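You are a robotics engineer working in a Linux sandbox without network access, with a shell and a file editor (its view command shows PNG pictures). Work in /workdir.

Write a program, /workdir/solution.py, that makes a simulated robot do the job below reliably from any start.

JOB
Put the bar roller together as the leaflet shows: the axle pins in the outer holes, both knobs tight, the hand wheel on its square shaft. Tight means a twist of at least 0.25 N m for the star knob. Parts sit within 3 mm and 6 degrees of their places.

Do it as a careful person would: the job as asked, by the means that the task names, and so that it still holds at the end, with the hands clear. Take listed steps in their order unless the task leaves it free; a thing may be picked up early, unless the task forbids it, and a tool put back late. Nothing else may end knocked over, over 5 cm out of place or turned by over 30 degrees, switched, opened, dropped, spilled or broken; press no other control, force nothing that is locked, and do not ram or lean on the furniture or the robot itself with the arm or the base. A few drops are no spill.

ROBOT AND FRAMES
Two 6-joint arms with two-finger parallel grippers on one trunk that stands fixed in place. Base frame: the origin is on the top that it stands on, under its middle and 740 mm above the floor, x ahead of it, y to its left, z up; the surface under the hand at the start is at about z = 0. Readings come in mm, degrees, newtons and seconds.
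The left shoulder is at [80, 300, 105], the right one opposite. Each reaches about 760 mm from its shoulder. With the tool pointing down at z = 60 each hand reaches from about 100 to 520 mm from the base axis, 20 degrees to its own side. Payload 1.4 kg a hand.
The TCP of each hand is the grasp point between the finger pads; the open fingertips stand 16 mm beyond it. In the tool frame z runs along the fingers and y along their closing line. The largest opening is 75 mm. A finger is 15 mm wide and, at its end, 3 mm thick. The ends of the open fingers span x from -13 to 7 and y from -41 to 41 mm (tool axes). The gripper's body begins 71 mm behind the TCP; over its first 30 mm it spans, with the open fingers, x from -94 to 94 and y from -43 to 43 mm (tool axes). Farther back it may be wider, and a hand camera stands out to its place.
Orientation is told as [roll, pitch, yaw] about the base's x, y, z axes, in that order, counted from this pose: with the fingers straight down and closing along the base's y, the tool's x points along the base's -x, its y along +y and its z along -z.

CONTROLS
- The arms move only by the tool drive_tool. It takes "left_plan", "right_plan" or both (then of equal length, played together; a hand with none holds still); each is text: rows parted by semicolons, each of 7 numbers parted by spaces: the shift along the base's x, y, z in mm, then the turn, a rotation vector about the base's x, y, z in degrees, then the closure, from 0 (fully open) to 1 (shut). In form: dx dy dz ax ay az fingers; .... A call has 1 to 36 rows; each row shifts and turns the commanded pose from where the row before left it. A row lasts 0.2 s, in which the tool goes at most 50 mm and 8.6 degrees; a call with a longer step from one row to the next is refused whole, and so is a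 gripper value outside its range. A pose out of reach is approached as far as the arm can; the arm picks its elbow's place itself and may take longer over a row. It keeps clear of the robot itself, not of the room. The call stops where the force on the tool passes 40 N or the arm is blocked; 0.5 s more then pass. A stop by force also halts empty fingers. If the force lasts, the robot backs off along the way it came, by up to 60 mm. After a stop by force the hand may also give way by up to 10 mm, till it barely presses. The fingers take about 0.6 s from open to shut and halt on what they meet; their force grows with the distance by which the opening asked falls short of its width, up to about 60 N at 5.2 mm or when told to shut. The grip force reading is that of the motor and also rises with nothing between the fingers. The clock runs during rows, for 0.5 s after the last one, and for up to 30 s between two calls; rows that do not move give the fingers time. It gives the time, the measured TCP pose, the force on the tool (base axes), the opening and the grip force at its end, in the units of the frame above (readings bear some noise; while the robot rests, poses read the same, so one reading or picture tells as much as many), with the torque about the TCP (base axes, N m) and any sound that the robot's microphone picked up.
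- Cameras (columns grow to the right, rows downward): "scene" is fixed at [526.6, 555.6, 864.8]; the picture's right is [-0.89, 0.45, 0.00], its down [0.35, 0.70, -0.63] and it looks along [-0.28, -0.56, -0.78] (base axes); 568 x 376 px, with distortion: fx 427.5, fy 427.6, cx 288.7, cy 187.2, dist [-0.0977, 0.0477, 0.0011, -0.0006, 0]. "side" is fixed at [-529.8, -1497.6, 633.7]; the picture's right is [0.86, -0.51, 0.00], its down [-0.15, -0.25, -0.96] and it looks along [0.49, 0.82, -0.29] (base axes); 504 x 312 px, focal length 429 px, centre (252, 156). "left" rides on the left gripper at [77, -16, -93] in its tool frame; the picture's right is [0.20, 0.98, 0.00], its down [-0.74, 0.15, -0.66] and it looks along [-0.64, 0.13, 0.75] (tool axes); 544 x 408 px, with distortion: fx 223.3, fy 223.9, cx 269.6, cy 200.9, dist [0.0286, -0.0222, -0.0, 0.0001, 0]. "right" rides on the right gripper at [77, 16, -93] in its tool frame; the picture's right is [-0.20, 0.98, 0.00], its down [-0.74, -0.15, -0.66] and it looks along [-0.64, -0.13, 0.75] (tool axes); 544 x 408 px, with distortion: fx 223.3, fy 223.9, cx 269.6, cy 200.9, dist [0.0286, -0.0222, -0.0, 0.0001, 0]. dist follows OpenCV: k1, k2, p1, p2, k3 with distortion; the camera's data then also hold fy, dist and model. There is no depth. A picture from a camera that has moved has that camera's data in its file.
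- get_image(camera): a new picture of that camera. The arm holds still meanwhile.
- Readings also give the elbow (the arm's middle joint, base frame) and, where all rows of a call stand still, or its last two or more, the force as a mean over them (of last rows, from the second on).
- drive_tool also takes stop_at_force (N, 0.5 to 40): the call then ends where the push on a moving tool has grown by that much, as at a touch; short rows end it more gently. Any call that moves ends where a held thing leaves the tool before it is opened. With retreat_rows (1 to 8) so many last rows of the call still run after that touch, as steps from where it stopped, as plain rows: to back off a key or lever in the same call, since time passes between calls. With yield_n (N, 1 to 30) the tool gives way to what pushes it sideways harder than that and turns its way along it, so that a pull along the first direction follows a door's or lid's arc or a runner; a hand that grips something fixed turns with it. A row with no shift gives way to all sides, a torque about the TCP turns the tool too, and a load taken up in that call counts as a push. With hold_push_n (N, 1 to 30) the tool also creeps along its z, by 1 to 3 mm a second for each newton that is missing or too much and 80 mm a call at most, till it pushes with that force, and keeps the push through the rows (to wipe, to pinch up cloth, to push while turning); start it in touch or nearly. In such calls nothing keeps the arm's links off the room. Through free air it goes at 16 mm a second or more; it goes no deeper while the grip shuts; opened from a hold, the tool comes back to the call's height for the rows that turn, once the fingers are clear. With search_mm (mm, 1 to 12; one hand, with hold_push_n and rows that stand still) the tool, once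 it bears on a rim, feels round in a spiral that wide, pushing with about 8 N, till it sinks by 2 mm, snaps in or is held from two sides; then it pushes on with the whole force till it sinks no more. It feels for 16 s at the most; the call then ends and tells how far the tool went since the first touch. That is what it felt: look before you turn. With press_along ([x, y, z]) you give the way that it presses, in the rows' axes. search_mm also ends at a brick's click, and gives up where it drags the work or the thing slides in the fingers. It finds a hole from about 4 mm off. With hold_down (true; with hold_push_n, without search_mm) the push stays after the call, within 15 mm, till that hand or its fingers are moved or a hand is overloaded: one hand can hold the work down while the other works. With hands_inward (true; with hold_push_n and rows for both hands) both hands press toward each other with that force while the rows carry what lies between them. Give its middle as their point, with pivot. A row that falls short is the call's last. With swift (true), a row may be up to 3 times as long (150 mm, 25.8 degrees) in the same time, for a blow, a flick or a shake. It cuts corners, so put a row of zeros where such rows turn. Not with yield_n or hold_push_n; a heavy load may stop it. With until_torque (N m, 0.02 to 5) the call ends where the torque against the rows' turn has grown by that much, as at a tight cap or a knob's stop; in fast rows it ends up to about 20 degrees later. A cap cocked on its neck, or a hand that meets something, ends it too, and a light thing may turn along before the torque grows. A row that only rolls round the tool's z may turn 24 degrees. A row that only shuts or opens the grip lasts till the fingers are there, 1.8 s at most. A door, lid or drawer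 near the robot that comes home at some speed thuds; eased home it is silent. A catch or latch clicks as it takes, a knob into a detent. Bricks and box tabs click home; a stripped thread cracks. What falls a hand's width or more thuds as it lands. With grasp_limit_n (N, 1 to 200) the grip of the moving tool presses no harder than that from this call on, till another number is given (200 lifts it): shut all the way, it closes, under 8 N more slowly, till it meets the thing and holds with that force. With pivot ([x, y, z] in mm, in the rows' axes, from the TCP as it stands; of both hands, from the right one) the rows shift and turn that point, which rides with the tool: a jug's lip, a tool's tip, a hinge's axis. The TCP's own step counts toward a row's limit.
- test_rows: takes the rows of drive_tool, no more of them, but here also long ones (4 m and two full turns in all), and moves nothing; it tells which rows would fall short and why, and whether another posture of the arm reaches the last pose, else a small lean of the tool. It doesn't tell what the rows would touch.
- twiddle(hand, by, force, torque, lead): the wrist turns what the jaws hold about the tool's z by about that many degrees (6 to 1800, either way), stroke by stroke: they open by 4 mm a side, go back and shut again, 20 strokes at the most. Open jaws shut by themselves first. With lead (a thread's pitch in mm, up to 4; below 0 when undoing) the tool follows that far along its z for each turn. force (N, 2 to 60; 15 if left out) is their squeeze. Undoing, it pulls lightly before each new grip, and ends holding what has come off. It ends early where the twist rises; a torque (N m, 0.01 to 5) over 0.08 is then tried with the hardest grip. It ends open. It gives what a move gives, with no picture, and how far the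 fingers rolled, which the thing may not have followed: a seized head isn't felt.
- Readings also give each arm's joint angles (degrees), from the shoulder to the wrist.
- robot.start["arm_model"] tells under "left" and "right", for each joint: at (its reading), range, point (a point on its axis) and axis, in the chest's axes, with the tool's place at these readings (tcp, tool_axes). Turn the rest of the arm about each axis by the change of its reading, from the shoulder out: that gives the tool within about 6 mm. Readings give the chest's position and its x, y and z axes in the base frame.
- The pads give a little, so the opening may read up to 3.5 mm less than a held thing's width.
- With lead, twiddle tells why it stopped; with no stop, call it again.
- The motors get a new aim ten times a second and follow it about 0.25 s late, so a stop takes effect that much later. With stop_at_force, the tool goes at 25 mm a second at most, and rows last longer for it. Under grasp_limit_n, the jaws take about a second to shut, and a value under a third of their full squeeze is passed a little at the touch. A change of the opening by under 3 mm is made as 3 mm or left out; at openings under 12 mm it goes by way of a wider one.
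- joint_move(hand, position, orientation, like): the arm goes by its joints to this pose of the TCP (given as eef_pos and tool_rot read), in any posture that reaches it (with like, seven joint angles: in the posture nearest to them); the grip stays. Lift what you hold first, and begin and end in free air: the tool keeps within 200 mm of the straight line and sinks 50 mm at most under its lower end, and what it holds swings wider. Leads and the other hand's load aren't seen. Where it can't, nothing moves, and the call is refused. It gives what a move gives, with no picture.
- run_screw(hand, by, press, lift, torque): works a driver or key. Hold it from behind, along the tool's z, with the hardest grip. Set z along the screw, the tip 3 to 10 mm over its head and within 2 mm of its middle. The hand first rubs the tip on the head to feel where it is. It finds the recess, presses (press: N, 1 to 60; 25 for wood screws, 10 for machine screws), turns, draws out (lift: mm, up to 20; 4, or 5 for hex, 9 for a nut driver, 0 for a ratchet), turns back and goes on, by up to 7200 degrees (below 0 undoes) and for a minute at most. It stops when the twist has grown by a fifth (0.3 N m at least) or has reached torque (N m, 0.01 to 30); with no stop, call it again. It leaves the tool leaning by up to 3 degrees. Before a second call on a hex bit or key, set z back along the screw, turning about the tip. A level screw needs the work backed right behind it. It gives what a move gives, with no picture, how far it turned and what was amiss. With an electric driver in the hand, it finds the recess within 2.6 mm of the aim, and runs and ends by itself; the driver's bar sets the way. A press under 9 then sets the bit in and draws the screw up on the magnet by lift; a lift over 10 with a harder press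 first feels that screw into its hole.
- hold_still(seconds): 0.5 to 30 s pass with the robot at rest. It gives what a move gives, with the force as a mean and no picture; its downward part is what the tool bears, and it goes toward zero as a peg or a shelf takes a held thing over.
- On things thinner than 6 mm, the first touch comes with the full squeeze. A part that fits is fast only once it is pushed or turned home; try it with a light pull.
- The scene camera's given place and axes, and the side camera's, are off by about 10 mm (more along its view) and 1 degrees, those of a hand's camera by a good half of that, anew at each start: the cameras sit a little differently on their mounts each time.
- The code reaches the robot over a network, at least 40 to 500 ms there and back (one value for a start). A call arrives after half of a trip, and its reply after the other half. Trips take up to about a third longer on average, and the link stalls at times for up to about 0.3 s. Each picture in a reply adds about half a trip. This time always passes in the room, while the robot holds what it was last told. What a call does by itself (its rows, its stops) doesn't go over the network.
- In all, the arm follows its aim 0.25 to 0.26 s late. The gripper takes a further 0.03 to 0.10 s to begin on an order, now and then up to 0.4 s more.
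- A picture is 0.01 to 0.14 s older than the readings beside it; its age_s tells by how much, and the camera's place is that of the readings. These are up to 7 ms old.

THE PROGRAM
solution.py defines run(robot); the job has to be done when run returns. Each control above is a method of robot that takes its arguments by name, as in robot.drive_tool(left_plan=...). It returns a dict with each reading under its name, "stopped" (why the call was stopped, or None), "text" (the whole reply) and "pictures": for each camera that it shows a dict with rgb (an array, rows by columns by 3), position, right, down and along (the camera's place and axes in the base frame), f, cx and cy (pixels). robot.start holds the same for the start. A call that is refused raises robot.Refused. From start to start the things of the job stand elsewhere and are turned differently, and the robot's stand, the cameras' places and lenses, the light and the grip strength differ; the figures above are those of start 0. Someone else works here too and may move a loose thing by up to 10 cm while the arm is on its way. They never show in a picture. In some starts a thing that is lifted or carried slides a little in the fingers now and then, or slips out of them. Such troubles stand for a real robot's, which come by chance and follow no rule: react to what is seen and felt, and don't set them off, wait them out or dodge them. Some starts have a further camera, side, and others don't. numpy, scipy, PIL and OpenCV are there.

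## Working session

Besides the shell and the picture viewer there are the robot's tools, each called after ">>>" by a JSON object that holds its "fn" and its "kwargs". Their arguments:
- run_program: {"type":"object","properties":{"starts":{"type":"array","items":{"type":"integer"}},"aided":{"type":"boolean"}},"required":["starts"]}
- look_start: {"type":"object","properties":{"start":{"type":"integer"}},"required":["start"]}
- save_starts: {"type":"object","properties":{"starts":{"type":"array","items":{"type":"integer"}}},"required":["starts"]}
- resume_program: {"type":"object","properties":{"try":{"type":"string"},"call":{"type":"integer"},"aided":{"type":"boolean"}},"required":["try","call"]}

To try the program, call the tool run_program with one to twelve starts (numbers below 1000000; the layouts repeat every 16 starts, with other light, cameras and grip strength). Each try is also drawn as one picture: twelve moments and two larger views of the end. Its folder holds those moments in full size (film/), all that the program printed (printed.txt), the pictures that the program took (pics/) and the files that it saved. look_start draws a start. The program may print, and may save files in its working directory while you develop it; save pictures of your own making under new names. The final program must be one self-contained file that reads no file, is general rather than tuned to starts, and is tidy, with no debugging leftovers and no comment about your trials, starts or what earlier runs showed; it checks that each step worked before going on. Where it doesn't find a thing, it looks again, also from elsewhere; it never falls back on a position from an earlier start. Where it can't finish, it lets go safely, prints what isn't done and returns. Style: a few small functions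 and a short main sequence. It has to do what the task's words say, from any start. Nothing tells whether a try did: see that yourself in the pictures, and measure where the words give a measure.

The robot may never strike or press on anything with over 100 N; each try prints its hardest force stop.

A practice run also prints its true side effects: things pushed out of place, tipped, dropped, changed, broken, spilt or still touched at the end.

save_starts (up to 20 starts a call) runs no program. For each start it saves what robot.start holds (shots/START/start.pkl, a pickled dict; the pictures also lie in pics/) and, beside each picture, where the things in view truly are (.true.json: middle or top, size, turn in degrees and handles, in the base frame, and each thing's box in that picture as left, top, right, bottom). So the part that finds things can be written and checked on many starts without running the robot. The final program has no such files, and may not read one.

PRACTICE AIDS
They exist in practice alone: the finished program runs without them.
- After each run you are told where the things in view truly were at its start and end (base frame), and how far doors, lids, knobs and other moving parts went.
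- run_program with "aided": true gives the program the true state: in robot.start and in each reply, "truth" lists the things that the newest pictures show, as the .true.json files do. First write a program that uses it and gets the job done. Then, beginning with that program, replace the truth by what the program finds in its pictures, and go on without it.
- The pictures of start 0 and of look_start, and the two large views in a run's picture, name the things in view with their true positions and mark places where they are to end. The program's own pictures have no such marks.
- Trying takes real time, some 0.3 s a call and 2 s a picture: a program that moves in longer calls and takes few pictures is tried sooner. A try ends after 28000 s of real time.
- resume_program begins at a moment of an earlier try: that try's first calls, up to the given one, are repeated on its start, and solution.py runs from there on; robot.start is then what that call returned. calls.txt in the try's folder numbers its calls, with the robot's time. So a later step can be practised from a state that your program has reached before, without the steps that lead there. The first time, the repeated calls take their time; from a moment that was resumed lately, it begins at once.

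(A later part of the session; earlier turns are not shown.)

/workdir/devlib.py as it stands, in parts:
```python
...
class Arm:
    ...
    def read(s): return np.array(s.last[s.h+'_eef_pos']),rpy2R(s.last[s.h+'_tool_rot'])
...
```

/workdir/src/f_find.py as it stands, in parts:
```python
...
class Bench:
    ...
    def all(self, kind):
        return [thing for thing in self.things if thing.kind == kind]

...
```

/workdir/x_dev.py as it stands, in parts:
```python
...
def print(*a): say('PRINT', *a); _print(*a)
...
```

```bash
cd /workdir && cat build.py; sed -n 720,1010p solution.py | head -150; tail -60 solution.py | head -35
```

```text
import glob,sys
def source(extra=()):
    return ''.join(open(f).read() for f in sorted(glob.glob('/workdir/src/*.py')))+''.join('\n'+open(f).read() for f in extra)
if __name__=='__main__':
    open('/workdir/solution.py','w').write(source(sys.argv[1:]).rstrip()+'\n')
        while rise > 5 and self.chain.margin(self.joints(shift(z=rise) @ self.pose())) < 0:
            rise -= 5
        if rise > 5:
            self.glide(shift(z=rise) @ self.pose(), learn=bool(self.load))

    def settle(self, goal, point=(0, 0, 0), within=0.5):
        """Glides until a point of the tool is where the goal puts it; its height counts less."""
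        for attempt in range(14):
            miss = carry(self.pose(), point) - carry(goal, point)
            off = max(norm(miss[:2]), abs(miss[2]) / 4, 50 * norm(step_of(inv(goal) @ self.pose())[3:]))
            if off < within + attempt ** 2 / 70:
                return
            self.glide(goal)
        raise Trouble(f"the {self.hand} hand does not get to its place")

    def view(self, picture):
        view = View(picture)
        view.arm, view.q = self, self.chain.joints(view.told @ inv(self.mount))
        view.gripper = gripper_shape(round(self.opening))
        self.note(view.q)
        return view

    def look(self):
        self.belief.fade(self.error, 0.9999, ZEROS)
        return self.view(self.robot.get_image(camera=self.hand)["pictures"][self.hand])

    def learn_camera(self, views):
        """Learns the camera's place from the fingers in these pictures, and the table's colour."""
        fingers, tones = lambda x: inv(self.lens(x)), []
        for view in views:
            fit = view.fit(view.gripper, fingers(self.belief.mean), self.belief.doubt(fingers))
            if fit and fit.support > 0.55 and fit.surprise < 5:
                self.belief.learn(fingers, fit)
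            pixels = view.pixels(carry(inv(view.told), GRID[48:170:4, 90:420:4]))
            column, row = pixels[view.inside(pixels) & (pixels[..., 1] < 140)].astype(int).T
            tones.append(view.tone()[row, column])
        self.table_tone = np.median(np.concatenate(tones), 0)


# ---------------------------------------------------------------- finding things

CELL = 2.5
GRID = np.stack(np.meshgrid(np.arange(-40, 720, CELL), np.arange(-660, 560, CELL), 0, indexing="ij"),
                -1)[:, :, 0].astype(np.float32)
ON_TABLE, ASKEW = spread(5, 5, 0.1, 0.1, 0.1, 5), spread(5, 5, 6, 8, 8, 5)
LEVELS, SURE = (0, 10, 25, 45, 68), 1.7
IN_BLOCK = np.array([shift(x, 0, 5) for x in (-20, -65)])
UPRIGHT, ON_SIDE = [np.eye(4)], turn(1, np.pi / 2)
TIPPED = [turn(2, rad(yaw)) @ shift(-11, 0, 6.7) @ turn(1, rad(45)) @ turn(2, rad(spin))
          for yaw in range(0, 360, 20) for spin in range(0, 72, 18)]
ABSENT, UNCLEAR, SEEN = -1, 0, 1
Guess = namedtuple("Guess", "merit pose doubt parent")

# For each kind, the ways it may rest: poses that look alike by colour, the yaws to try,
# and the slices (height, colour) by which it is recognised.
RESTS = {
    "base": [(UPRIGHT, range(0, 360, 5), [(24, BLUE)])],
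    "leaflet": [(UPRIGHT, range(-45, 46, 3), [(4, WHITE)])],
    "block": [(UPRIGHT, range(0, 360, 5), [(18, WOOD)])],
    "cover": [(UPRIGHT, range(0, 360, 4), [(7, GREY)])],
    "wheel": [(UPRIGHT, range(0, 90, 5), [(18, YELLOW)])],
    "knob": [(UPRIGHT, range(0, 72, 12), [(18, RED)]), (TIPPED, [0], [(18, RED)])],
    "idle roller": [(UPRIGHT, [0], [(27, GREY)]), ([shift(-15, 0, 22) @ ON_SIDE], range(0, 180, 12), [(22, GREY)])],
    "drive roller": [(UPRIGHT, [0], [(27, YELLOW), (70, GREY)]),
                     ([shift(-30, 0, 22) @ ON_SIDE], range(0, 360, 8), [(22, YELLOW), (22, GREY)])],
    "pin": [(UPRIGHT, [0], [(15, GREY), (35, GREY), (55, GREY)]),
            (turn(2, rad([0, 180])) @ shift(-34, 0, 6) @ ON_SIDE, range(0, 180, 6), [(6, GREY)])],
}


def tint(sights, places, colour):
    """How much of a colour (0 to 1) the pictures see at each of a grid of places; near, steep views count most."""
    total = weight = 0
    for view, back, free in sights:
        spots = np.float32(places) @ back[:3, :3].T + back[:3, 3]
        pixels, reach = view.pixels(spots), np.sqrt((spots * spots).sum(2))
        steep = np.clip(-spots @ back[:3, 2] / reach - 0.3, 0, 1)
        seen = lookup(free, pixels) * steep * (300 / reach) ** 2 * (spots[..., 2] > 0.5 * reach)
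        total, weight = total + seen * lookup(view.colours[colour], pixels) / 255, weight + seen
    return total / (weight + 0.02)


def stencil(shape, rest, z, colour):
    """Weights that sum a map to 1 where it shows the shape's slice, and to 0 where it is even."""
    size = int((np.abs(carry(rest, shape.skin)[:, :2]).max() * 1.15 + 15) / CELL)
    span = np.arange(-size, size + 1) * CELL
    points = carry(inv(rest), np.stack(np.meshgrid(span, span, z, indexing="ij"), -1)[:, :, 0])
    inner = shape.holds(points, 0.5, colour)
    outer = shape.holds(points, 12, colour) & ~shape.holds(points, 3)
    if colour == DARK:
        outer = inner = np.zeros_like(inner)
        for r, _, at in shape.holes:
            gap = norm(points[..., :2] - at, axis=2) - r
            inner, outer = inner | (gap < -1), outer | (np.abs(gap - 6) < 3)
    return np.float32(inner / inner.sum() - outer / outer.sum())


def candidates(shape, rests, yaws, slices, chart, count=5):
    """The best few poses of a shape that rests in one way, by the charts of its colours, each with its score."""
    if shape.holes and rests is UPRIGHT:
        slices = slices + [(shape.holes[0][1], DARK)]
    pairs, found, kept = [(chart(z, colour), stencil(shape, rests[0], z, colour)) for z, colour in slices], [], []
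    size = len(pairs[0][1])
    for yaw in yaws:
        spin = cv2.getRotationMatrix2D((size // 2, size // 2), yaw, 1)
        score = np.mean([cv2.filter2D(tints, -1, cv2.warpAffine(weights, spin, (size, size)),
                                      borderType=cv2.BORDER_REPLICATE) for tints, weights in pairs], 0)
        for _ in range(count):
            _, best, _, (j, i) = cv2.minMaxLoc(score)
            found.append((best, shift(*GRID[i, j]) @ turn(2, rad(yaw))))
            cv2.circle(score, (j, i), 12, 0, -1)
    for score, place in sorted(found, key=first, reverse=True):
        if score > 0.15 and all(norm(step_of(inv(other) @ place) * [1, 1, 1, 20, 20, 20]) > 30 for _, other in kept):
            kept.append((score, place))
    return [(score, place @ rest) for score, place in kept[:count] for rest in rests]


def alike(pose, other):
    """Whether two poses put a part's axis in about the same place."""
    return norm(carry(pose - other, [0 * Z, 30 * Z]), axis=1).max() < 12


class Bench:
    """The two arms and the things before them."""

    def __init__(self, robot):
        self.belief = Belief()
        self.arms = [Arm(robot, self.belief, hand) for hand in ("left", "right")]
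        self.things = [Thing(self.belief, kind) for kind in (
            "base", "leaflet", "wheel", "cover", "block", "drive roller", "knob", "knob",
            "idle roller", "idle roller", "pin", "pin")]
        self.base, self.surveys, self.leeway, self.failed = self.things[0], 0, 0, defaultdict(list)

    def all(self, kind):
        return [thing for thing in self.things if thing.kind == kind]

    def sight(self, view, thing, state=None):
        """A thing's pose in the frame of a picture's camera; with no thing, the table's."""
        back = inv(view.arm.pose(state, view.q) @ view.arm.lens(state))
        return back @ thing.pose(state) if thing else back

    def blockers(self, view, *but):
        return [(view.gripper, inv(view.arm.lens()), 2)] + [
            (thing.shape, self.sight(view, thing), 0.5) for thing in self.things if thing.known and thing not in but]

    def sights(self, views, *but):
        """Each picture with the table's pose in it, and the part of it in which nothing else is known to be."""
        fixed = [(STAND, None), (POSTS, self.base)][:1 + self.base.known]
        known = lambda view: [(shape, self.sight(view, on), 0) for shape, on in fixed] + self.blockers(view, *but)
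        return [(view, np.float32(self.sight(view, None)), view.shadow(known(view))) for view in views]
    job, parts = JOBS[kind], [part for part in bench.all(kind) if part.known]
    for part in parts:
        off = (inv(seats_of(bench, kind, at)[0]) @ part.pose())[:3, 3]
        if part.parent is bench.base and norm(off[:2]) < 3 and off[2] < 3 + job.stroke * (kind == "knob"):
            part.home = True
            if kind == "knob":
                tighten(bench, part, seats_of(bench, kind, at))
            return True
    loose = [part for part in parts if not part.home]
    if not loose:
        raise Trouble(f"no {kind} is to be seen")
    plan = choose(bench, loose, seats_of(bench, kind, at, measure_square(bench) if kind == "wheel" else 0))
    if not plan:
        out_of_reach(bench, loose)
    move(bench, plan)
    return False


def persist(bench, step, *arguments):
    """Repeats a step until it reports success, taking a new look at the table after each mishap."""
    shaken, bench.leeway = False, 0
    for _ in range(16):
        try:
            if shaken:
                stand_down(bench)
                survey(bench)
                shaken = False
            if step(bench, *arguments):
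                return
        except Trouble as trouble:
            print(trouble)
            shaken = True
    raise Trouble("it keeps going wrong")
```

```bash
cd /workdir && python3 - <<'E'
import re
s=open('src/a_head.py').read().rstrip()+'\n'
open('src/a_head.py','w').write(s)
E
python3 build.py && python3 - <<'E'
import re,ast
s=open('/workdir/solution.py').read()
print('triple blanks',len(re.findall(r'\n\n\n\n',s)), 'lines',s.count('\n'), 'long',sum(len(l)>120 for l in s.splitlines()))
t=ast.parse(s)
names=[n.name for n in ast.walk(t) if isinstance(n,(ast.FunctionDef,ast.ClassDef))]
names+=[x.id for n in t.body if isinstance(n,ast.Assign) for tg in n.targets for x in ast.walk(tg) if isinstance(x,ast.Name)]
print('unused',[n for n in names if len(re.findall(r'\b'+n+r'\b',s))<2])
E
mkdir -p old/src_044 && cp src/*.py old/src_044/ && cp solution.py old/solution_044.py
```

```text
triple blanks 0 lines 1593 long 0
unused ['run']
```

>>> {"fn": "run_program", "kwargs": {"starts": [112,113,114,115,116,117,118,119,120,121,122,123], "aided": false}}

```text
start 112: the program ran to its end; ended at 1341 s after 832 calls; force stops 0; side effects: none; picture: runs/044_start112/film.png
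truly, at the start (base frame, mm): axle pin middle [202.0, 240.0, 39.0], turned -108.0 degrees; idle roller middle [332.0, 253.0, 15.0], turned -156.0 degrees; axle pin middle [188.0, 198.0, 39.0], turned -108.0 degrees; idle roller middle [451.0, -20.0, 15.0], turned -103.0 degrees; drive roller middle [203.0, -19.0, 51.0], turned 80.0 degrees; cover plate middle [304.0, -359.0, 15.0], turned -91.0 degrees; hand wheel middle [577.0, -326.0, 14.0], turned -169.0 degrees; star knob middle [435.0, -130.0, 11.0], turned 54.0 degrees; star knob middle [217.0, -253.0, 11.0], turned -2.0 degrees; axle block middle [182.0, 179.0, 11.0], turned -108.0 degrees; leaflet middle [601.0, 49.0, 133.0], turned -91.0 degrees
truly, at the end (base frame, mm): axle pin middle [316.0, -146.0, 46.0], turned 135.0 degrees; idle roller middle [317.0, -15.0, 43.0], turned -171.0 degrees; axle pin middle [316.0, -14.0, 46.0], turned -166.0 degrees; idle roller middle [316.0, -146.0, 43.0], turned -73.0 degrees; drive roller middle [368.0, -80.0, 64.0], turned 55.0 degrees; cover plate middle [343.0, -80.0, 75.0], turned -90.0 degrees; hand wheel middle [368.0, -80.0, 108.0], turned -121.0 degrees; star knob middle [372.0, -156.0, 79.0], turned -156.0 degrees; star knob middle [372.0, -4.0, 79.0], turned -96.0 degrees; axle block middle [182.0, 179.0, 11.0], turned -108.0 degrees
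The bar roller is put together.

start 113: the program ran to its end; ended at 1724 s after 850 calls; force stops 0; side effects: none; picture: runs/044_start113/film.png
truly, at the start (base frame, mm): axle pin middle [170.0, 146.0, 39.0], turned -100.0 degrees; idle roller middle [325.0, 253.0, 15.0], turned -115.0 degrees; axle pin middle [163.0, 102.0, 39.0], turned -100.0 degrees; idle roller middle [366.0, -131.0, 15.0], turned 94.0 degrees; drive roller middle [338.0, -52.0, 51.0], turned 15.0 degrees; cover plate middle [93.0, -488.0, 15.0], turned 177.0 degrees; hand wheel middle [349.0, -491.0, 14.0], turned -152.0 degrees; star knob middle [44.0, -167.0, 11.0], turned -71.0 degrees; star knob middle [142.0, -246.0, 11.0], turned 77.0 degrees; leaflet middle [511.0, -67.0, 133.0], turned -90.0 degrees; axle block middle [159.0, 82.0, 11.0], turned -100.0 degrees
truly, at the end (base frame, mm): axle pin middle [216.0, -246.0, 46.0], turned -121.0 degrees; idle roller middle [216.0, -114.0, 43.0], turned -159.0 degrees; axle pin middle [216.0, -114.0, 46.0], turned -76.0 degrees; idle roller middle [216.0, -246.0, 43.0], turned -70.0 degrees; drive roller middle [268.0, -180.0, 64.0], turned -1.0 degrees; cover plate middle [242.0, -181.0, 75.0], turned -90.0 degrees; hand wheel middle [268.0, -180.0, 108.0], turned -92.0 degrees; star knob middle [272.0, -256.0, 79.0], turned -43.0 degrees; star knob middle [272.0, -104.0, 79.0], turned -35.0 degrees; axle block middle [159.0, 81.0, 11.0], turned -99.0 degrees; leaflet middle [511.0, -67.0, 133.0], turned -90.0 degrees
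the knob is not where it should be
The bar roller is put together.

start 114: the program ran to its end; ended at 1342 s after 821 calls; force stops 0; side effects: none; picture: runs/044_start114/film.png
truly, at the start (base frame, mm): axle pin middle [272.0, 255.0, 39.0], turned -90.0 degrees; idle roller middle [358.0, 77.0, 15.0], turned -120.0 degrees; axle pin middle [272.0, 210.0, 39.0], turned -90.0 degrees; idle roller middle [417.0, 189.0, 15.0], turned -22.0 degrees; drive roller middle [173.0, 173.0, 51.0], turned 105.0 degrees; cover plate middle [161.0, 1.0, 15.0], turned 82.0 degrees; hand wheel middle [565.0, -229.0, 14.0], turned 20.0 degrees; star knob middle [425.0, -213.0, 11.0], turned -72.0 degrees; star knob middle [430.0, -302.0, 11.0], turned 163.0 degrees; axle block middle [272.0, 190.0, 11.0], turned -90.0 degrees; leaflet middle [563.0, 91.0, 133.0], turned -91.0 degrees
truly, at the end (base frame, mm): axle pin middle [316.0, -146.0, 46.0], turned -61.0 degrees; idle roller middle [315.0, -14.0, 43.0], turned -101.0 degrees; axle pin middle [316.0, -14.0, 46.0], turned -120.0 degrees; idle roller middle [316.0, -146.0, 43.0], turned -125.0 degrees; drive roller middle [368.0, -80.0, 64.0], turned 150.0 degrees; cover plate middle [342.0, -81.0, 75.0], turned -90.0 degrees; hand wheel middle [368.0, -80.0, 108.0], turned 63.0 degrees; star knob middle [372.0, -156.0, 79.0], turned -151.0 degrees; star knob middle [372.0, -4.0, 79.0], turned 5.0 degrees; axle block middle [272.0, 190.0, 11.0], turned -90.0 degrees; leaflet middle [563.0, 91.0, 133.0], turned -91.0 degrees
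The bar roller is put together.

start 115: the program ran to its end; ended at 1192 s after 749 calls; force stops 0; side effects: none; picture: runs/044_start115/film.png
truly, at the start (base frame, mm): axle pin middle [339.0, 171.0, 39.0], turned -108.0 degrees; idle roller middle [450.0, 74.0, 15.0], turned 152.0 degrees; axle pin middle [326.0, 128.0, 39.0], turned -108.0 degrees; idle roller middle [224.0, -119.0, 15.0], turned 173.0 degrees; drive roller middle [205.0, -28.0, 51.0], turned -173.0 degrees; cover plate middle [422.0, -366.0, 15.0], turned -92.0 degrees; hand wheel middle [590.0, -400.0, 14.0], turned -33.0 degrees; star knob middle [431.0, -8.0, 11.0], turned -29.0 degrees; star knob middle [191.0, -230.0, 11.0], turned -142.0 degrees; axle block middle [319.0, 109.0, 11.0], turned -108.0 degrees; leaflet middle [601.0, 4.0, 133.0], turned -88.0 degrees
truly, at the end (base frame, mm): axle pin middle [316.0, -64.0, 46.0], turned -150.0 degrees; idle roller middle [317.0, -196.0, 43.0], turned 106.0 degrees; axle pin middle [316.0, -196.0, 46.0], turned -75.0 degrees; idle roller middle [316.0, -64.0, 43.0], turned -157.0 degrees; drive roller middle [368.0, -130.0, 64.0], turned 147.0 degrees; cover plate middle [344.0, -130.0, 75.0], turned -90.0 degrees; hand wheel middle [368.0, -130.0, 108.0], turned -30.0 degrees; star knob middle [372.0, -206.0, 79.0], turned 167.0 degrees; star knob middle [372.0, -54.0, 79.0], turned -10.0 degrees; axle block middle [319.0, 109.0, 11.0], turned -108.0 degrees
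The bar roller is put together.

start 116: the program ran to its end; ended at 1489 s after 822 calls; force stops 0; side effects: none; picture: runs/044_start116/film.png
truly, at the start (base frame, mm): axle pin middle [191.0, 157.0, 39.0], turned -96.0 degrees; idle roller middle [411.0, 219.0, 15.0], turned 44.0 degrees; axle pin middle [186.0, 112.0, 39.0], turned -96.0 degrees; idle roller middle [200.0, -41.0, 15.0], turned 176.0 degrees; drive roller middle [356.0, 4.0, 51.0], turned -15.0 degrees; cover plate middle [266.0, -465.0, 15.0], turned 94.0 degrees; hand wheel middle [506.0, -495.0, 14.0], turned -146.0 degrees; star knob middle [374.0, -210.0, 11.0], turned -90.0 degrees; star knob middle [139.0, -174.0, 11.0], turned -78.0 degrees; leaflet middle [527.0, -94.0, 133.0], turned -87.0 degrees; axle block middle [184.0, 92.0, 11.0], turned -96.0 degrees
truly, at the end (base frame, mm): axle pin middle [266.0, -246.0, 46.0], turned 106.0 degrees; idle roller middle [266.0, -246.0, 43.0], turned -120.0 degrees; axle pin middle [266.0, -114.0, 46.0], turned -120.0 degrees; idle roller middle [266.0, -114.0, 43.0], turned 148.0 degrees; drive roller middle [318.0, -180.0, 64.0], turned -31.0 degrees; cover plate middle [293.0, -180.0, 75.0], turned -90.0 degrees; hand wheel middle [318.0, -180.0, 108.0], turned -118.0 degrees; star knob middle [322.0, -256.0, 79.0], turned 50.0 degrees; star knob middle [322.0, -104.0, 79.0], turned 162.0 degrees; axle block middle [184.0, 92.0, 11.0], turned -96.0 degrees; leaflet middle [527.0, -94.0, 133.0], turned -87.0 degrees
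The bar roller is put together.

start 117: the program ran to its end; ended at 1601 s after 876 calls; force stops 0; side effects: none; picture: runs/044_start117/film.png
truly, at the start (base frame, mm): axle pin middle [344.0, 382.0, 39.0], turned -123.0 degrees; idle roller middle [163.0, 79.0, 15.0], turned 91.0 degrees; axle pin middle [319.0, 344.0, 39.0], turned -123.0 degrees; idle roller middle [98.0, 119.0, 15.0], turned -164.0 degrees; drive roller middle [263.0, -54.0, 51.0], turned -27.0 degrees; cover plate middle [297.0, -256.0, 15.0], turned 131.0 degrees; hand wheel middle [500.0, -197.0, 14.0], turned -148.0 degrees; star knob middle [101.0, -169.0, 11.0], turned -96.0 degrees; star knob middle [233.0, 115.0, 11.0], turned 106.0 degrees; axle block middle [308.0, 328.0, 11.0], turned -123.0 degrees; leaflet middle [588.0, 231.0, 133.0], turned -93.0 degrees
truly, at the end (base frame, mm): axle pin middle [316.0, -46.0, 46.0], turned -165.0 degrees; idle roller middle [316.0, 86.0, 43.0], turned 106.0 degrees; axle pin middle [316.0, 86.0, 46.0], turned -165.0 degrees; idle roller middle [317.0, -46.0, 43.0], turned -117.0 degrees; drive roller middle [368.0, 20.0, 64.0], turned 4.0 degrees; cover plate middle [343.0, 20.0, 75.0], turned -90.0 degrees; hand wheel middle [368.0, 20.0, 108.0], turned -86.0 degrees; star knob middle [372.0, -56.0, 79.0], turned 99.0 degrees; star knob middle [372.0, 96.0, 79.0], turned -118.0 degrees; axle block middle [308.0, 328.0, 11.0], turned -123.0 degrees; leaflet middle [588.0, 231.0, 133.0], turned -93.0 degrees
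the wheel slipped out of the fingers
The bar roller is put together.

start 118: the program ran to its end; ended at 1356 s after 899 calls; force stops 0; side effects: none; picture: runs/044_start118/film.png
truly, at the start (base frame, mm): axle pin middle [219.0, 244.0, 39.0], turned -92.0 degrees; idle roller middle [334.0, 254.0, 15.0], turned 140.0 degrees; axle pin middle [217.0, 199.0, 39.0], turned -92.0 degrees; idle roller middle [243.0, 26.0, 15.0], turned 177.0 degrees; drive roller middle [104.0, 23.0, 51.0], turned 124.0 degrees; cover plate middle [267.0, -340.0, 15.0], turned -61.0 degrees; hand wheel middle [582.0, -230.0, 14.0], turned 11.0 degrees; star knob middle [124.0, -133.0, 11.0], turned 177.0 degrees; star knob middle [252.0, -64.0, 11.0], turned -140.0 degrees; axle block middle [217.0, 179.0, 11.0], turned -92.0 degrees; leaflet middle [607.0, 113.0, 133.0], turned -89.0 degrees
truly, at the end (base frame, mm): axle pin middle [316.0, -146.0, 46.0], turned 150.0 degrees; idle roller middle [316.0, -146.0, 43.0], turned 15.0 degrees; axle pin middle [316.0, -14.0, 46.0], turned -140.0 degrees; idle roller middle [316.0, -15.0, 43.0], turned 161.0 degrees; drive roller middle [368.0, -80.0, 64.0], turned 72.0 degrees; cover plate middle [343.0, -81.0, 75.0], turned -90.0 degrees; hand wheel middle [368.0, -80.0, 108.0], turned -17.0 degrees; star knob middle [372.0, -4.0, 79.0], turned -9.0 degrees; star knob middle [372.0, -156.0, 79.0], turned 105.0 degrees; axle block middle [217.0, 179.0, 11.0], turned -92.0 degrees; leaflet middle [607.0, 113.0, 133.0], turned -89.0 degrees
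The bar roller is put together.

start 119: the program ran to its end; ended at 1289 s after 792 calls; force stops 0; side effects: none; picture: runs/044_start119/film.png
truly, at the start (base frame, mm): axle pin middle [369.0, 337.0, 39.0], turned -97.0 degrees; idle roller middle [256.0, 195.0, 15.0], turned 176.0 degrees; axle pin middle [363.0, 293.0, 39.0], turned -97.0 degrees; idle roller middle [207.0, 104.0, 15.0], turned -82.0 degrees; drive roller middle [147.0, -18.0, 51.0], turned -123.0 degrees; cover plate middle [276.0, -391.0, 15.0], turned 173.0 degrees; hand wheel middle [549.0, -243.0, 14.0], turned 144.0 degrees; star knob middle [214.0, -263.0, 11.0], turned -43.0 degrees; star knob middle [94.0, -95.0, 11.0], turned -112.0 degrees; axle block middle [361.0, 273.0, 11.0], turned -97.0 degrees; leaflet middle [544.0, 95.0, 133.0], turned -94.0 degrees
truly, at the end (base frame, mm): axle pin middle [316.0, -46.0, 46.0], turned -165.0 degrees; idle roller middle [315.0, -46.0, 43.0], turned 145.0 degrees; axle pin middle [316.0, 86.0, 46.0], turned -135.0 degrees; idle roller middle [316.0, 86.0, 43.0], turned -52.0 degrees; drive roller middle [368.0, 20.0, 64.0], turned -84.0 degrees; cover plate middle [343.0, 20.0, 75.0], turned -90.0 degrees; hand wheel middle [368.0, 20.0, 108.0], turned -178.0 degrees; star knob middle [372.0, -56.0, 79.0], turned -104.0 degrees; star knob middle [372.0, 96.0, 79.0], turned 135.0 degrees; axle block middle [361.0, 273.0, 11.0], turned -97.0 degrees; leaflet middle [544.0, 95.0, 133.0], turned -94.0 degrees
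The bar roller is put together.

start 120: the program ran to its end; ended at 1686 s after 986 calls; force stops 0; side effects: none; picture: runs/044_start120/film.png
truly, at the start (base frame, mm): axle pin middle [317.0, 167.0, 39.0], turned -108.0 degrees; idle roller middle [452.0, 195.0, 15.0], turned 129.0 degrees; axle pin middle [304.0, 124.0, 39.0], turned -108.0 degrees; idle roller middle [73.0, -119.0, 15.0], turned 87.0 degrees; drive roller middle [382.0, 21.0, 22.0], turned 74.0 degrees; cover plate middle [219.0, -442.0, 15.0], turned -6.0 degrees; hand wheel middle [498.0, -422.0, 14.0], turned -44.0 degrees; star knob middle [144.0, -330.0, 11.0], turned 1.0 degrees; star knob middle [231.0, -220.0, 11.0], turned -12.0 degrees; axle block middle [298.0, 105.0, 11.0], turned -108.0 degrees; leaflet middle [556.0, -69.0, 133.0], turned -88.0 degrees
truly, at the end (base frame, mm): axle pin middle [316.0, -246.0, 46.0], turned -75.0 degrees; idle roller middle [315.0, -246.0, 43.0], turned -67.0 degrees; axle pin middle [316.0, -114.0, 46.0], turned -61.0 degrees; idle roller middle [316.0, -114.0, 43.0], turned 72.0 degrees; drive roller middle [368.0, -180.0, 64.0], turned 75.0 degrees; cover plate middle [343.0, -180.0, 75.0], turned -90.0 degrees; hand wheel middle [368.0, -180.0, 108.0], turned -14.0 degrees; star knob middle [372.0, -104.0, 79.0], turned -24.0 degrees; star knob middle [372.0, -256.0, 79.0], turned 123.0 degrees; axle block middle [297.0, 103.0, 11.0], turned -108.0 degrees; leaflet middle [556.0, -69.0, 133.0], turned -88.0 degrees
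The bar roller is put together.

start 121: the program ran to its end; ended at 1439 s after 939 calls; force stops 0; side effects: none; picture: runs/044_start121/film.png
truly, at the start (base frame, mm): axle pin middle [109.0, 98.0, 39.0], turned -57.0 degrees; idle roller middle [334.0, 68.0, 15.0], turned 155.0 degrees; axle pin middle [134.0, 60.0, 39.0], turned -57.0 degrees; idle roller middle [446.0, -222.0, 15.0], turned 124.0 degrees; drive roller middle [365.0, -23.0, 51.0], turned -70.0 degrees; cover plate middle [371.0, -423.0, 15.0], turned 91.0 degrees; hand wheel middle [582.0, -401.0, 14.0], turned -12.0 degrees; star knob middle [160.0, -345.0, 11.0], turned -163.0 degrees; star knob middle [145.0, -479.0, 11.0], turned -108.0 degrees; axle block middle [145.0, 44.0, 11.0], turned -57.0 degrees; leaflet middle [606.0, -60.0, 133.0], turned -90.0 degrees
truly, at the end (base frame, mm): axle pin middle [316.0, -246.0, 46.0], turned 180.0 degrees; idle roller middle [316.0, -246.0, 43.0], turned 109.0 degrees; axle pin middle [316.0, -114.0, 46.0], turned -91.0 degrees; idle roller middle [316.0, -114.0, 43.0], turned 168.0 degrees; drive roller middle [368.0, -180.0, 64.0], turned -105.0 degrees; cover plate middle [343.0, -180.0, 75.0], turned -90.0 degrees; hand wheel middle [368.0, -180.0, 108.0], turned -17.0 degrees; star knob middle [372.0, -256.0, 79.0], turned 55.0 degrees; star knob middle [372.0, -104.0, 79.0], turned -168.0 degrees; axle block middle [145.0, 44.0, 11.0], turned -57.0 degrees
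The bar roller is put together.

start 122: the program ran to its end; ended at 1351 s after 877 calls; force stops 0; side effects: none; picture: runs/044_start122/film.png
truly, at the start (base frame, mm): axle pin middle [219.0, 241.0, 39.0], turned -82.0 degrees; idle roller middle [230.0, -77.0, 15.0], turned 9.0 degrees; axle pin middle [225.0, 197.0, 39.0], turned -82.0 degrees; idle roller middle [464.0, 23.0, 15.0], turned 21.0 degrees; drive roller middle [368.0, 140.0, 51.0], turned 36.0 degrees; cover plate middle [230.0, -305.0, 15.0], turned -3.0 degrees; hand wheel middle [474.0, -328.0, 14.0], turned -104.0 degrees; star knob middle [116.0, -17.0, 11.0], turned 73.0 degrees; star knob middle [455.0, -190.0, 11.0], turned -168.0 degrees; axle block middle [228.0, 177.0, 11.0], turned -82.0 degrees; leaflet middle [607.0, 27.0, 133.0], turned -90.0 degrees
truly, at the end (base frame, mm): axle pin middle [316.0, -146.0, 46.0], turned 167.0 degrees; idle roller middle [315.0, -15.0, 43.0], turned 7.0 degrees; axle pin middle [315.0, -15.0, 46.0], turned -84.0 degrees; idle roller middle [316.0, -147.0, 43.0], turned -26.0 degrees; drive roller middle [368.0, -80.0, 64.0], turned -67.0 degrees; cover plate middle [343.0, -80.0, 75.0], turned -90.0 degrees; hand wheel middle [368.0, -80.0, 108.0], turned -65.0 degrees; star knob middle [372.0, -4.0, 79.0], turned 94.0 degrees; star knob middle [372.0, -156.0, 79.0], turned -5.0 degrees; axle block middle [227.0, 177.0, 11.0], turned -81.0 degrees
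The bar roller is put together.

start 123: the program ran to its end; ended at 1223 s after 747 calls; force stops 0; side effects: none; picture: runs/044_start123/film.png
truly, at the start (base frame, mm): axle pin middle [246.0, 244.0, 39.0], turned -114.0 degrees; idle roller middle [457.0, -22.0, 15.0], turned -144.0 degrees; axle pin middle [228.0, 203.0, 39.0], turned -114.0 degrees; idle roller middle [343.0, 126.0, 15.0], turned 176.0 degrees; drive roller middle [182.0, -16.0, 51.0], turned -36.0 degrees; cover plate middle [261.0, -393.0, 15.0], turned -122.0 degrees; hand wheel middle [469.0, -312.0, 14.0], turned 178.0 degrees; star knob middle [467.0, -105.0, 11.0], turned -79.0 degrees; star knob middle [424.0, -198.0, 11.0], turned -151.0 degrees; axle block middle [220.0, 185.0, 11.0], turned -114.0 degrees; leaflet middle [606.0, 40.0, 133.0], turned -90.0 degrees
truly, at the end (base frame, mm): axle pin middle [316.0, -146.0, 46.0], turned -75.0 degrees; idle roller middle [316.0, -147.0, 43.0], turned 158.0 degrees; axle pin middle [316.0, -14.0, 46.0], turned -150.0 degrees; idle roller middle [316.0, -14.0, 43.0], turned 178.0 degrees; drive roller middle [368.0, -80.0, 64.0], turned -70.0 degrees; cover plate middle [342.0, -80.0, 75.0], turned -90.0 degrees; hand wheel middle [368.0, -81.0, 108.0], turned -70.0 degrees; star knob middle [372.0, -4.0, 79.0], turned 57.0 degrees; star knob middle [372.0, -156.0, 79.0], turned 95.0 degrees; axle block middle [220.0, 185.0, 11.0], turned -114.0 degrees
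The bar roller is put together.
```

View /workdir/runs/044_start117/film.png

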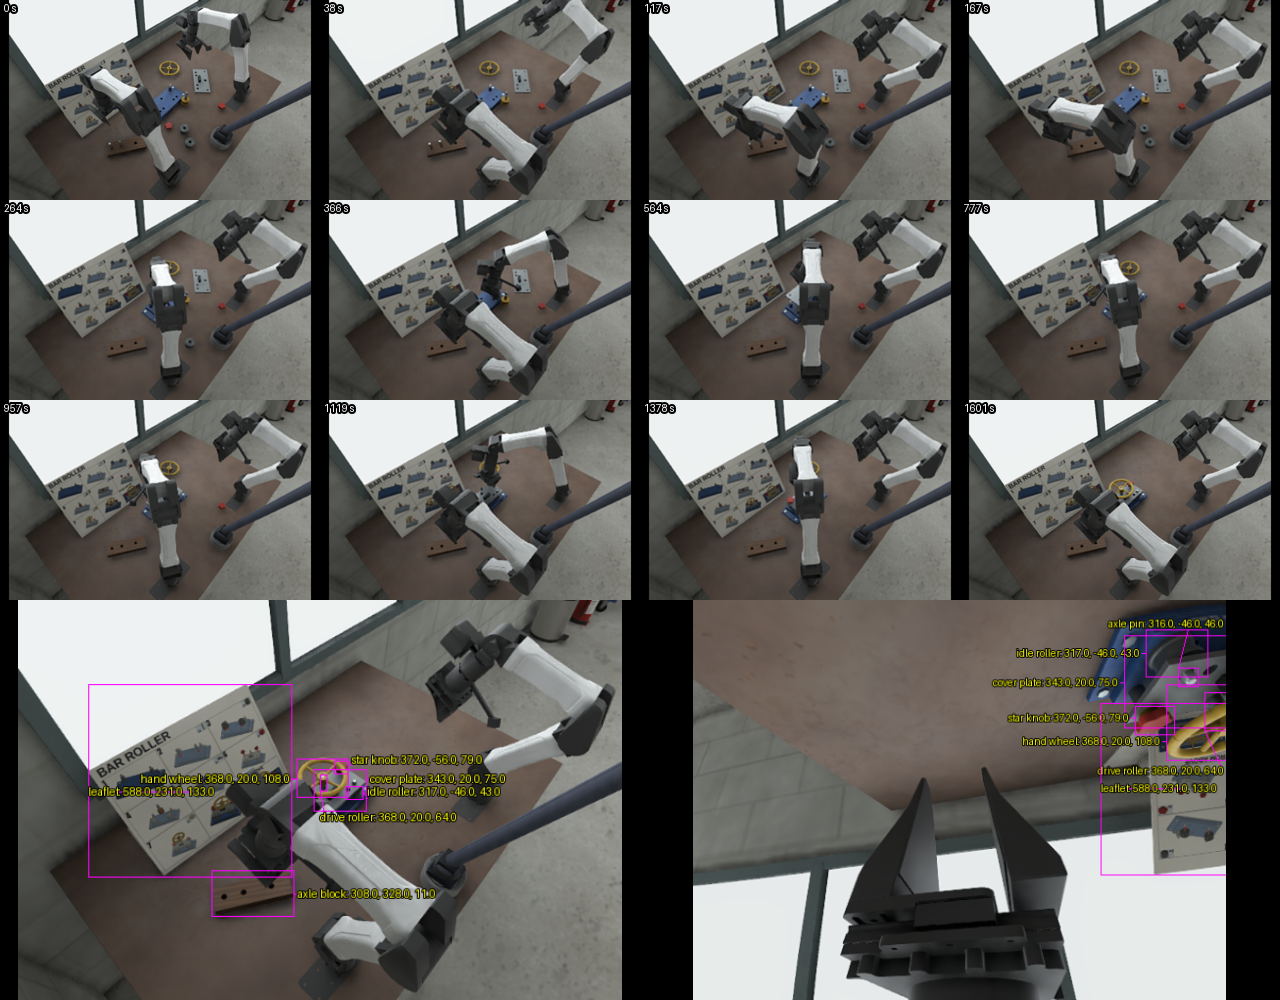

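```bash
cd /workdir && ls runs/044_start117 && grep -n -i -E 'torque|left the tool|thud|crack' runs/044_start117/calls.txt | cut -c1-260 | tail -30; head -3 runs/044_start117/calls.txt | cut -c1-300
```

```text
calls.txt
film
film.png
pics
printed.txt
solution.py
1 0.9 s joint_move
2 2.0 s joint_move
3 4.5 s drive_tool
```

```bash
cd /workdir && ls runs/044_start117/pics | head -5; ls runs/044_start117/pics | wc -l; python3 - <<'E'
import os,re
for t in ('044_start113','044_start117'):
    fs=sorted((f for f in os.listdir(f'runs/{t}/pics') if f.endswith('.png')),key=lambda f:int(f.split('_')[0]))
    ns=[(int(f.split('_')[0]),f.split('_')[1][0]) for f in fs]
    # surveys: runs of 9 left pictures two calls apart followed by 9 right
    out=[]
    for i in range(len(ns)-17):
        if all(h=='l' for _,h in ns[i:i+9]) and all(h=='r' for _,h in ns[i+9:i+18]) and ns[i+17][0]-ns[i][0]<=38: out.append((ns[i][0],[f for f in fs[max(i-6,0):i]]))
    print(t,out)
E
```

```text
000_left.json
000_left.png
000_right.json
000_right.png
000_scene.json
472
044_start113 []
044_start117 [(825, ['800_left.png', '808_right.png', '809_right.png', '813_right.png', '816_right.png', '818_right.png'])]
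```

```bash
cd /workdir && python3 - <<'E'
import os,re,cv2,numpy as np
t='044_start113'
fs=sorted((f for f in os.listdir(f'runs/{t}/pics') if f.endswith('.png')),key=lambda f:int(f.split('_')[0]))
ns=[(int(f.split('_')[0]),f.split('_')[1][0]) for f in fs]
hit=[i for i in range(len(ns)-17) if all(h=='l' for _,h in ns[i:i+9]) and all(h=='r' for _,h in ns[i+9:i+18]) and ns[i+17][0]-ns[i][0]<=46]
print([(ns[i][0],fs[max(i-5,0):i]) for i in hit])
i=hit[-1]
items=[(t,f) for f in fs[i-3:i]]+[('044_start117',f) for f in ('816_right.png','818_right.png')]
fs2=sorted((f for f in os.listdir('runs/044_start117/pics') if f.endswith('.png')),key=lambda f:int(f.split('_')[0]))
k=fs2.index('818_right.png'); print(fs2[k+19:k+24]); items.append(('044_start117',fs2[k+21]))
ims=[]
for d,f in items:
    im=cv2.imread(f'runs/{d}/pics/{f}'); cv2.putText(im,d[-3:]+' '+f,(4,16),0,.55,(0,255,0),1); ims.append(im)
cv2.imwrite('v/m.png',np.vstack([np.hstack(ims[:3]),np.hstack(ims[3:])]))
E
```

```text
[(4, ['000_scene.png', '000_left.png', '000_right.png', '000_side.png']), (124, ['090_right.png', '093_right.png', '095_right.png', '116_right.png', '117_right.png'])]
['864_left.png', '865_left.png', '872_right.png', '874_right.png', '880_right.png']
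```

View /workdir/v/m.png

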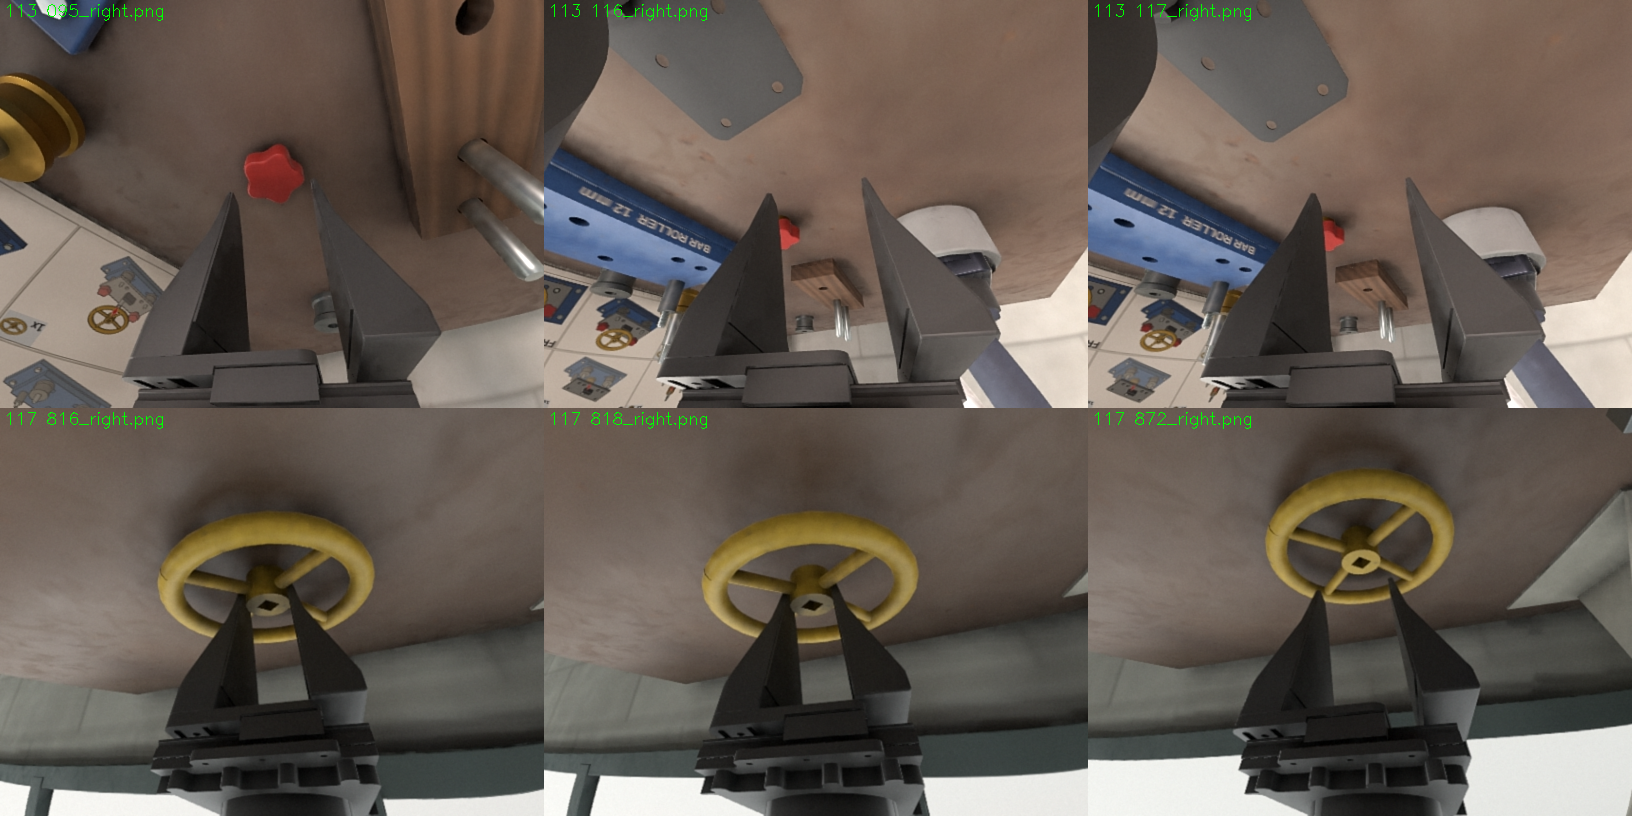

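>>> {"fn": "run_program", "kwargs": {"starts": [124,125,126,127], "aided": false}}

```text
start 124: the program ran to its end; ended at 1333 s after 901 calls; force stops 0; side effects: none; picture: runs/045_start124/film.png
truly, at the start (base frame, mm): axle pin middle [276.0, 272.0, 39.0], turned -90.0 degrees; idle roller middle [176.0, 175.0, 15.0], turned 118.0 degrees; axle pin middle [276.0, 227.0, 39.0], turned -90.0 degrees; idle roller middle [215.0, 21.0, 15.0], turned -75.0 degrees; drive roller middle [222.0, -72.0, 51.0], turned 151.0 degrees; cover plate middle [338.0, -325.0, 15.0], turned 88.0 degrees; hand wheel middle [564.0, -305.0, 14.0], turned 162.0 degrees; star knob middle [179.0, -247.0, 11.0], turned -5.0 degrees; star knob middle [438.0, -313.0, 11.0], turned -43.0 degrees; axle block middle [277.0, 207.0, 11.0], turned -90.0 degrees; leaflet middle [579.0, 52.0, 133.0], turned -98.0 degrees
truly, at the end (base frame, mm): axle pin middle [316.0, -146.0, 46.0], turned 135.0 degrees; idle roller middle [317.0, -146.0, 43.0], turned 33.0 degrees; axle pin middle [316.0, -14.0, 46.0], turned -116.0 degrees; idle roller middle [316.0, -13.0, 43.0], turned -92.0 degrees; drive roller middle [368.0, -80.0, 64.0], turned 146.0 degrees; cover plate middle [344.0, -80.0, 75.0], turned -90.0 degrees; hand wheel middle [368.0, -80.0, 108.0], turned 150.0 degrees; star knob middle [372.0, -156.0, 79.0], turned 158.0 degrees; star knob middle [372.0, -4.0, 79.0], turned 147.0 degrees; axle block middle [277.0, 207.0, 11.0], turned -90.0 degrees; leaflet middle [579.0, 52.0, 133.0], turned -98.0 degrees
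the idle roller is not where it should be
The bar roller is put together.

start 125: the program ran to its end; ended at 1446 s after 979 calls; force stops 0; side effects: none; picture: runs/045_start125/film.png
truly, at the start (base frame, mm): axle pin middle [219.0, 144.0, 39.0], turned -127.0 degrees; idle roller middle [332.0, 127.0, 15.0], turned 2.0 degrees; axle pin middle [192.0, 109.0, 39.0], turned -127.0 degrees; idle roller middle [132.0, -181.0, 15.0], turned 174.0 degrees; drive roller middle [396.0, 7.0, 51.0], turned -3.0 degrees; cover plate middle [329.0, -459.0, 15.0], turned 75.0 degrees; hand wheel middle [515.0, -411.0, 14.0], turned -165.0 degrees; star knob middle [459.0, -197.0, 11.0], turned 48.0 degrees; star knob middle [214.0, -349.0, 11.0], turned 123.0 degrees; axle block middle [179.0, 93.0, 11.0], turned -127.0 degrees; leaflet middle [604.0, -31.0, 133.0], turned -92.0 degrees
truly, at the end (base frame, mm): axle pin middle [316.0, -246.0, 46.0], turned 75.0 degrees; idle roller middle [316.0, -247.0, 43.0], turned -128.0 degrees; axle pin middle [316.0, -114.0, 46.0], turned -166.0 degrees; idle roller middle [316.0, -114.0, 43.0], turned 130.0 degrees; drive roller middle [368.0, -180.0, 64.0], turned -16.0 degrees; cover plate middle [344.0, -180.0, 75.0], turned -90.0 degrees; hand wheel middle [368.0, -180.0, 108.0], turned -104.0 degrees; star knob middle [372.0, -256.0, 79.0], turned 177.0 degrees; star knob middle [372.0, -104.0, 79.0], turned 63.0 degrees; axle block middle [179.0, 92.0, 11.0], turned -127.0 degrees
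the idle roller is not where it should be
the cover slipped out of the fingers
The bar roller is put together.

start 126: the program ran to its end; ended at 1529 s after 983 calls; force stops 0; side effects: none; picture: runs/045_start126/film.png
truly, at the start (base frame, mm): axle pin middle [285.0, 266.0, 39.0], turned -80.0 degrees; idle roller middle [402.0, 92.0, 15.0], turned -2.0 degrees; axle pin middle [292.0, 222.0, 39.0], turned -80.0 degrees; idle roller middle [109.0, 92.0, 15.0], turned -174.0 degrees; drive roller middle [157.0, -137.0, 51.0], turned 141.0 degrees; cover plate middle [311.0, -363.0, 15.0], turned 111.0 degrees; hand wheel middle [556.0, -301.0, 14.0], turned -70.0 degrees; star knob middle [148.0, -211.0, 11.0], turned -175.0 degrees; star knob middle [459.0, -153.0, 11.0], turned 13.0 degrees; axle block middle [296.0, 202.0, 11.0], turned -80.0 degrees; leaflet middle [600.0, 40.0, 133.0], turned -88.0 degrees
truly, at the end (base frame, mm): axle pin middle [316.0, -146.0, 46.0], turned 149.0 degrees; idle roller middle [316.0, -146.0, 43.0], turned -9.0 degrees; axle pin middle [316.0, -14.0, 46.0], turned -120.0 degrees; idle roller middle [316.0, -14.0, 43.0], turned 140.0 degrees; drive roller middle [368.0, -80.0, 64.0], turned 160.0 degrees; cover plate middle [343.0, -80.0, 75.0], turned -90.0 degrees; hand wheel middle [368.0, -80.0, 108.0], turned -16.0 degrees; star knob middle [372.0, -156.0, 79.0], turned 43.0 degrees; star knob middle [372.0, -4.0, 79.0], turned -124.0 degrees; axle block middle [295.0, 202.0, 11.0], turned -80.0 degrees
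the idle roller is not where it should be
The bar roller is put together.

start 127: the program ran to its end; ended at 1704 s after 1115 calls; force stops 0; side effects: none; picture: runs/045_start127/film.png
truly, at the start (base frame, mm): axle pin middle [215.0, 136.0, 39.0], turned -124.0 degrees; idle roller middle [454.0, 205.0, 15.0], turned 126.0 degrees; axle pin middle [190.0, 98.0, 39.0], turned -124.0 degrees; idle roller middle [345.0, 15.0, 15.0], turned -144.0 degrees; drive roller middle [168.0, -177.0, 51.0], turned 124.0 degrees; cover plate middle [217.0, -495.0, 15.0], turned 175.0 degrees; hand wheel middle [616.0, -442.0, 14.0], turned -1.0 degrees; star knob middle [224.0, -346.0, 11.0], turned 18.0 degrees; star knob middle [471.0, -292.0, 11.0], turned -32.0 degrees; axle block middle [179.0, 82.0, 11.0], turned -124.0 degrees; leaflet middle [611.0, -39.0, 133.0], turned -89.0 degrees
truly, at the end (base frame, mm): axle pin middle [316.0, -246.0, 46.0], turned -104.0 degrees; idle roller middle [316.0, -246.0, 43.0], turned 35.0 degrees; axle pin middle [316.0, -114.0, 46.0], turned -165.0 degrees; idle roller middle [316.0, -115.0, 43.0], turned -159.0 degrees; drive roller middle [368.0, -180.0, 64.0], turned 109.0 degrees; cover plate middle [343.0, -180.0, 75.0], turned -90.0 degrees; hand wheel middle [368.0, -180.0, 108.0], turned -161.0 degrees; star knob middle [372.0, -104.0, 79.0], turned -35.0 degrees; star knob middle [372.0, -256.0, 79.0], turned -88.0 degrees; axle block middle [178.0, 81.0, 11.0], turned -124.0 degrees
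the cover does not go in
The bar roller is put together.
```

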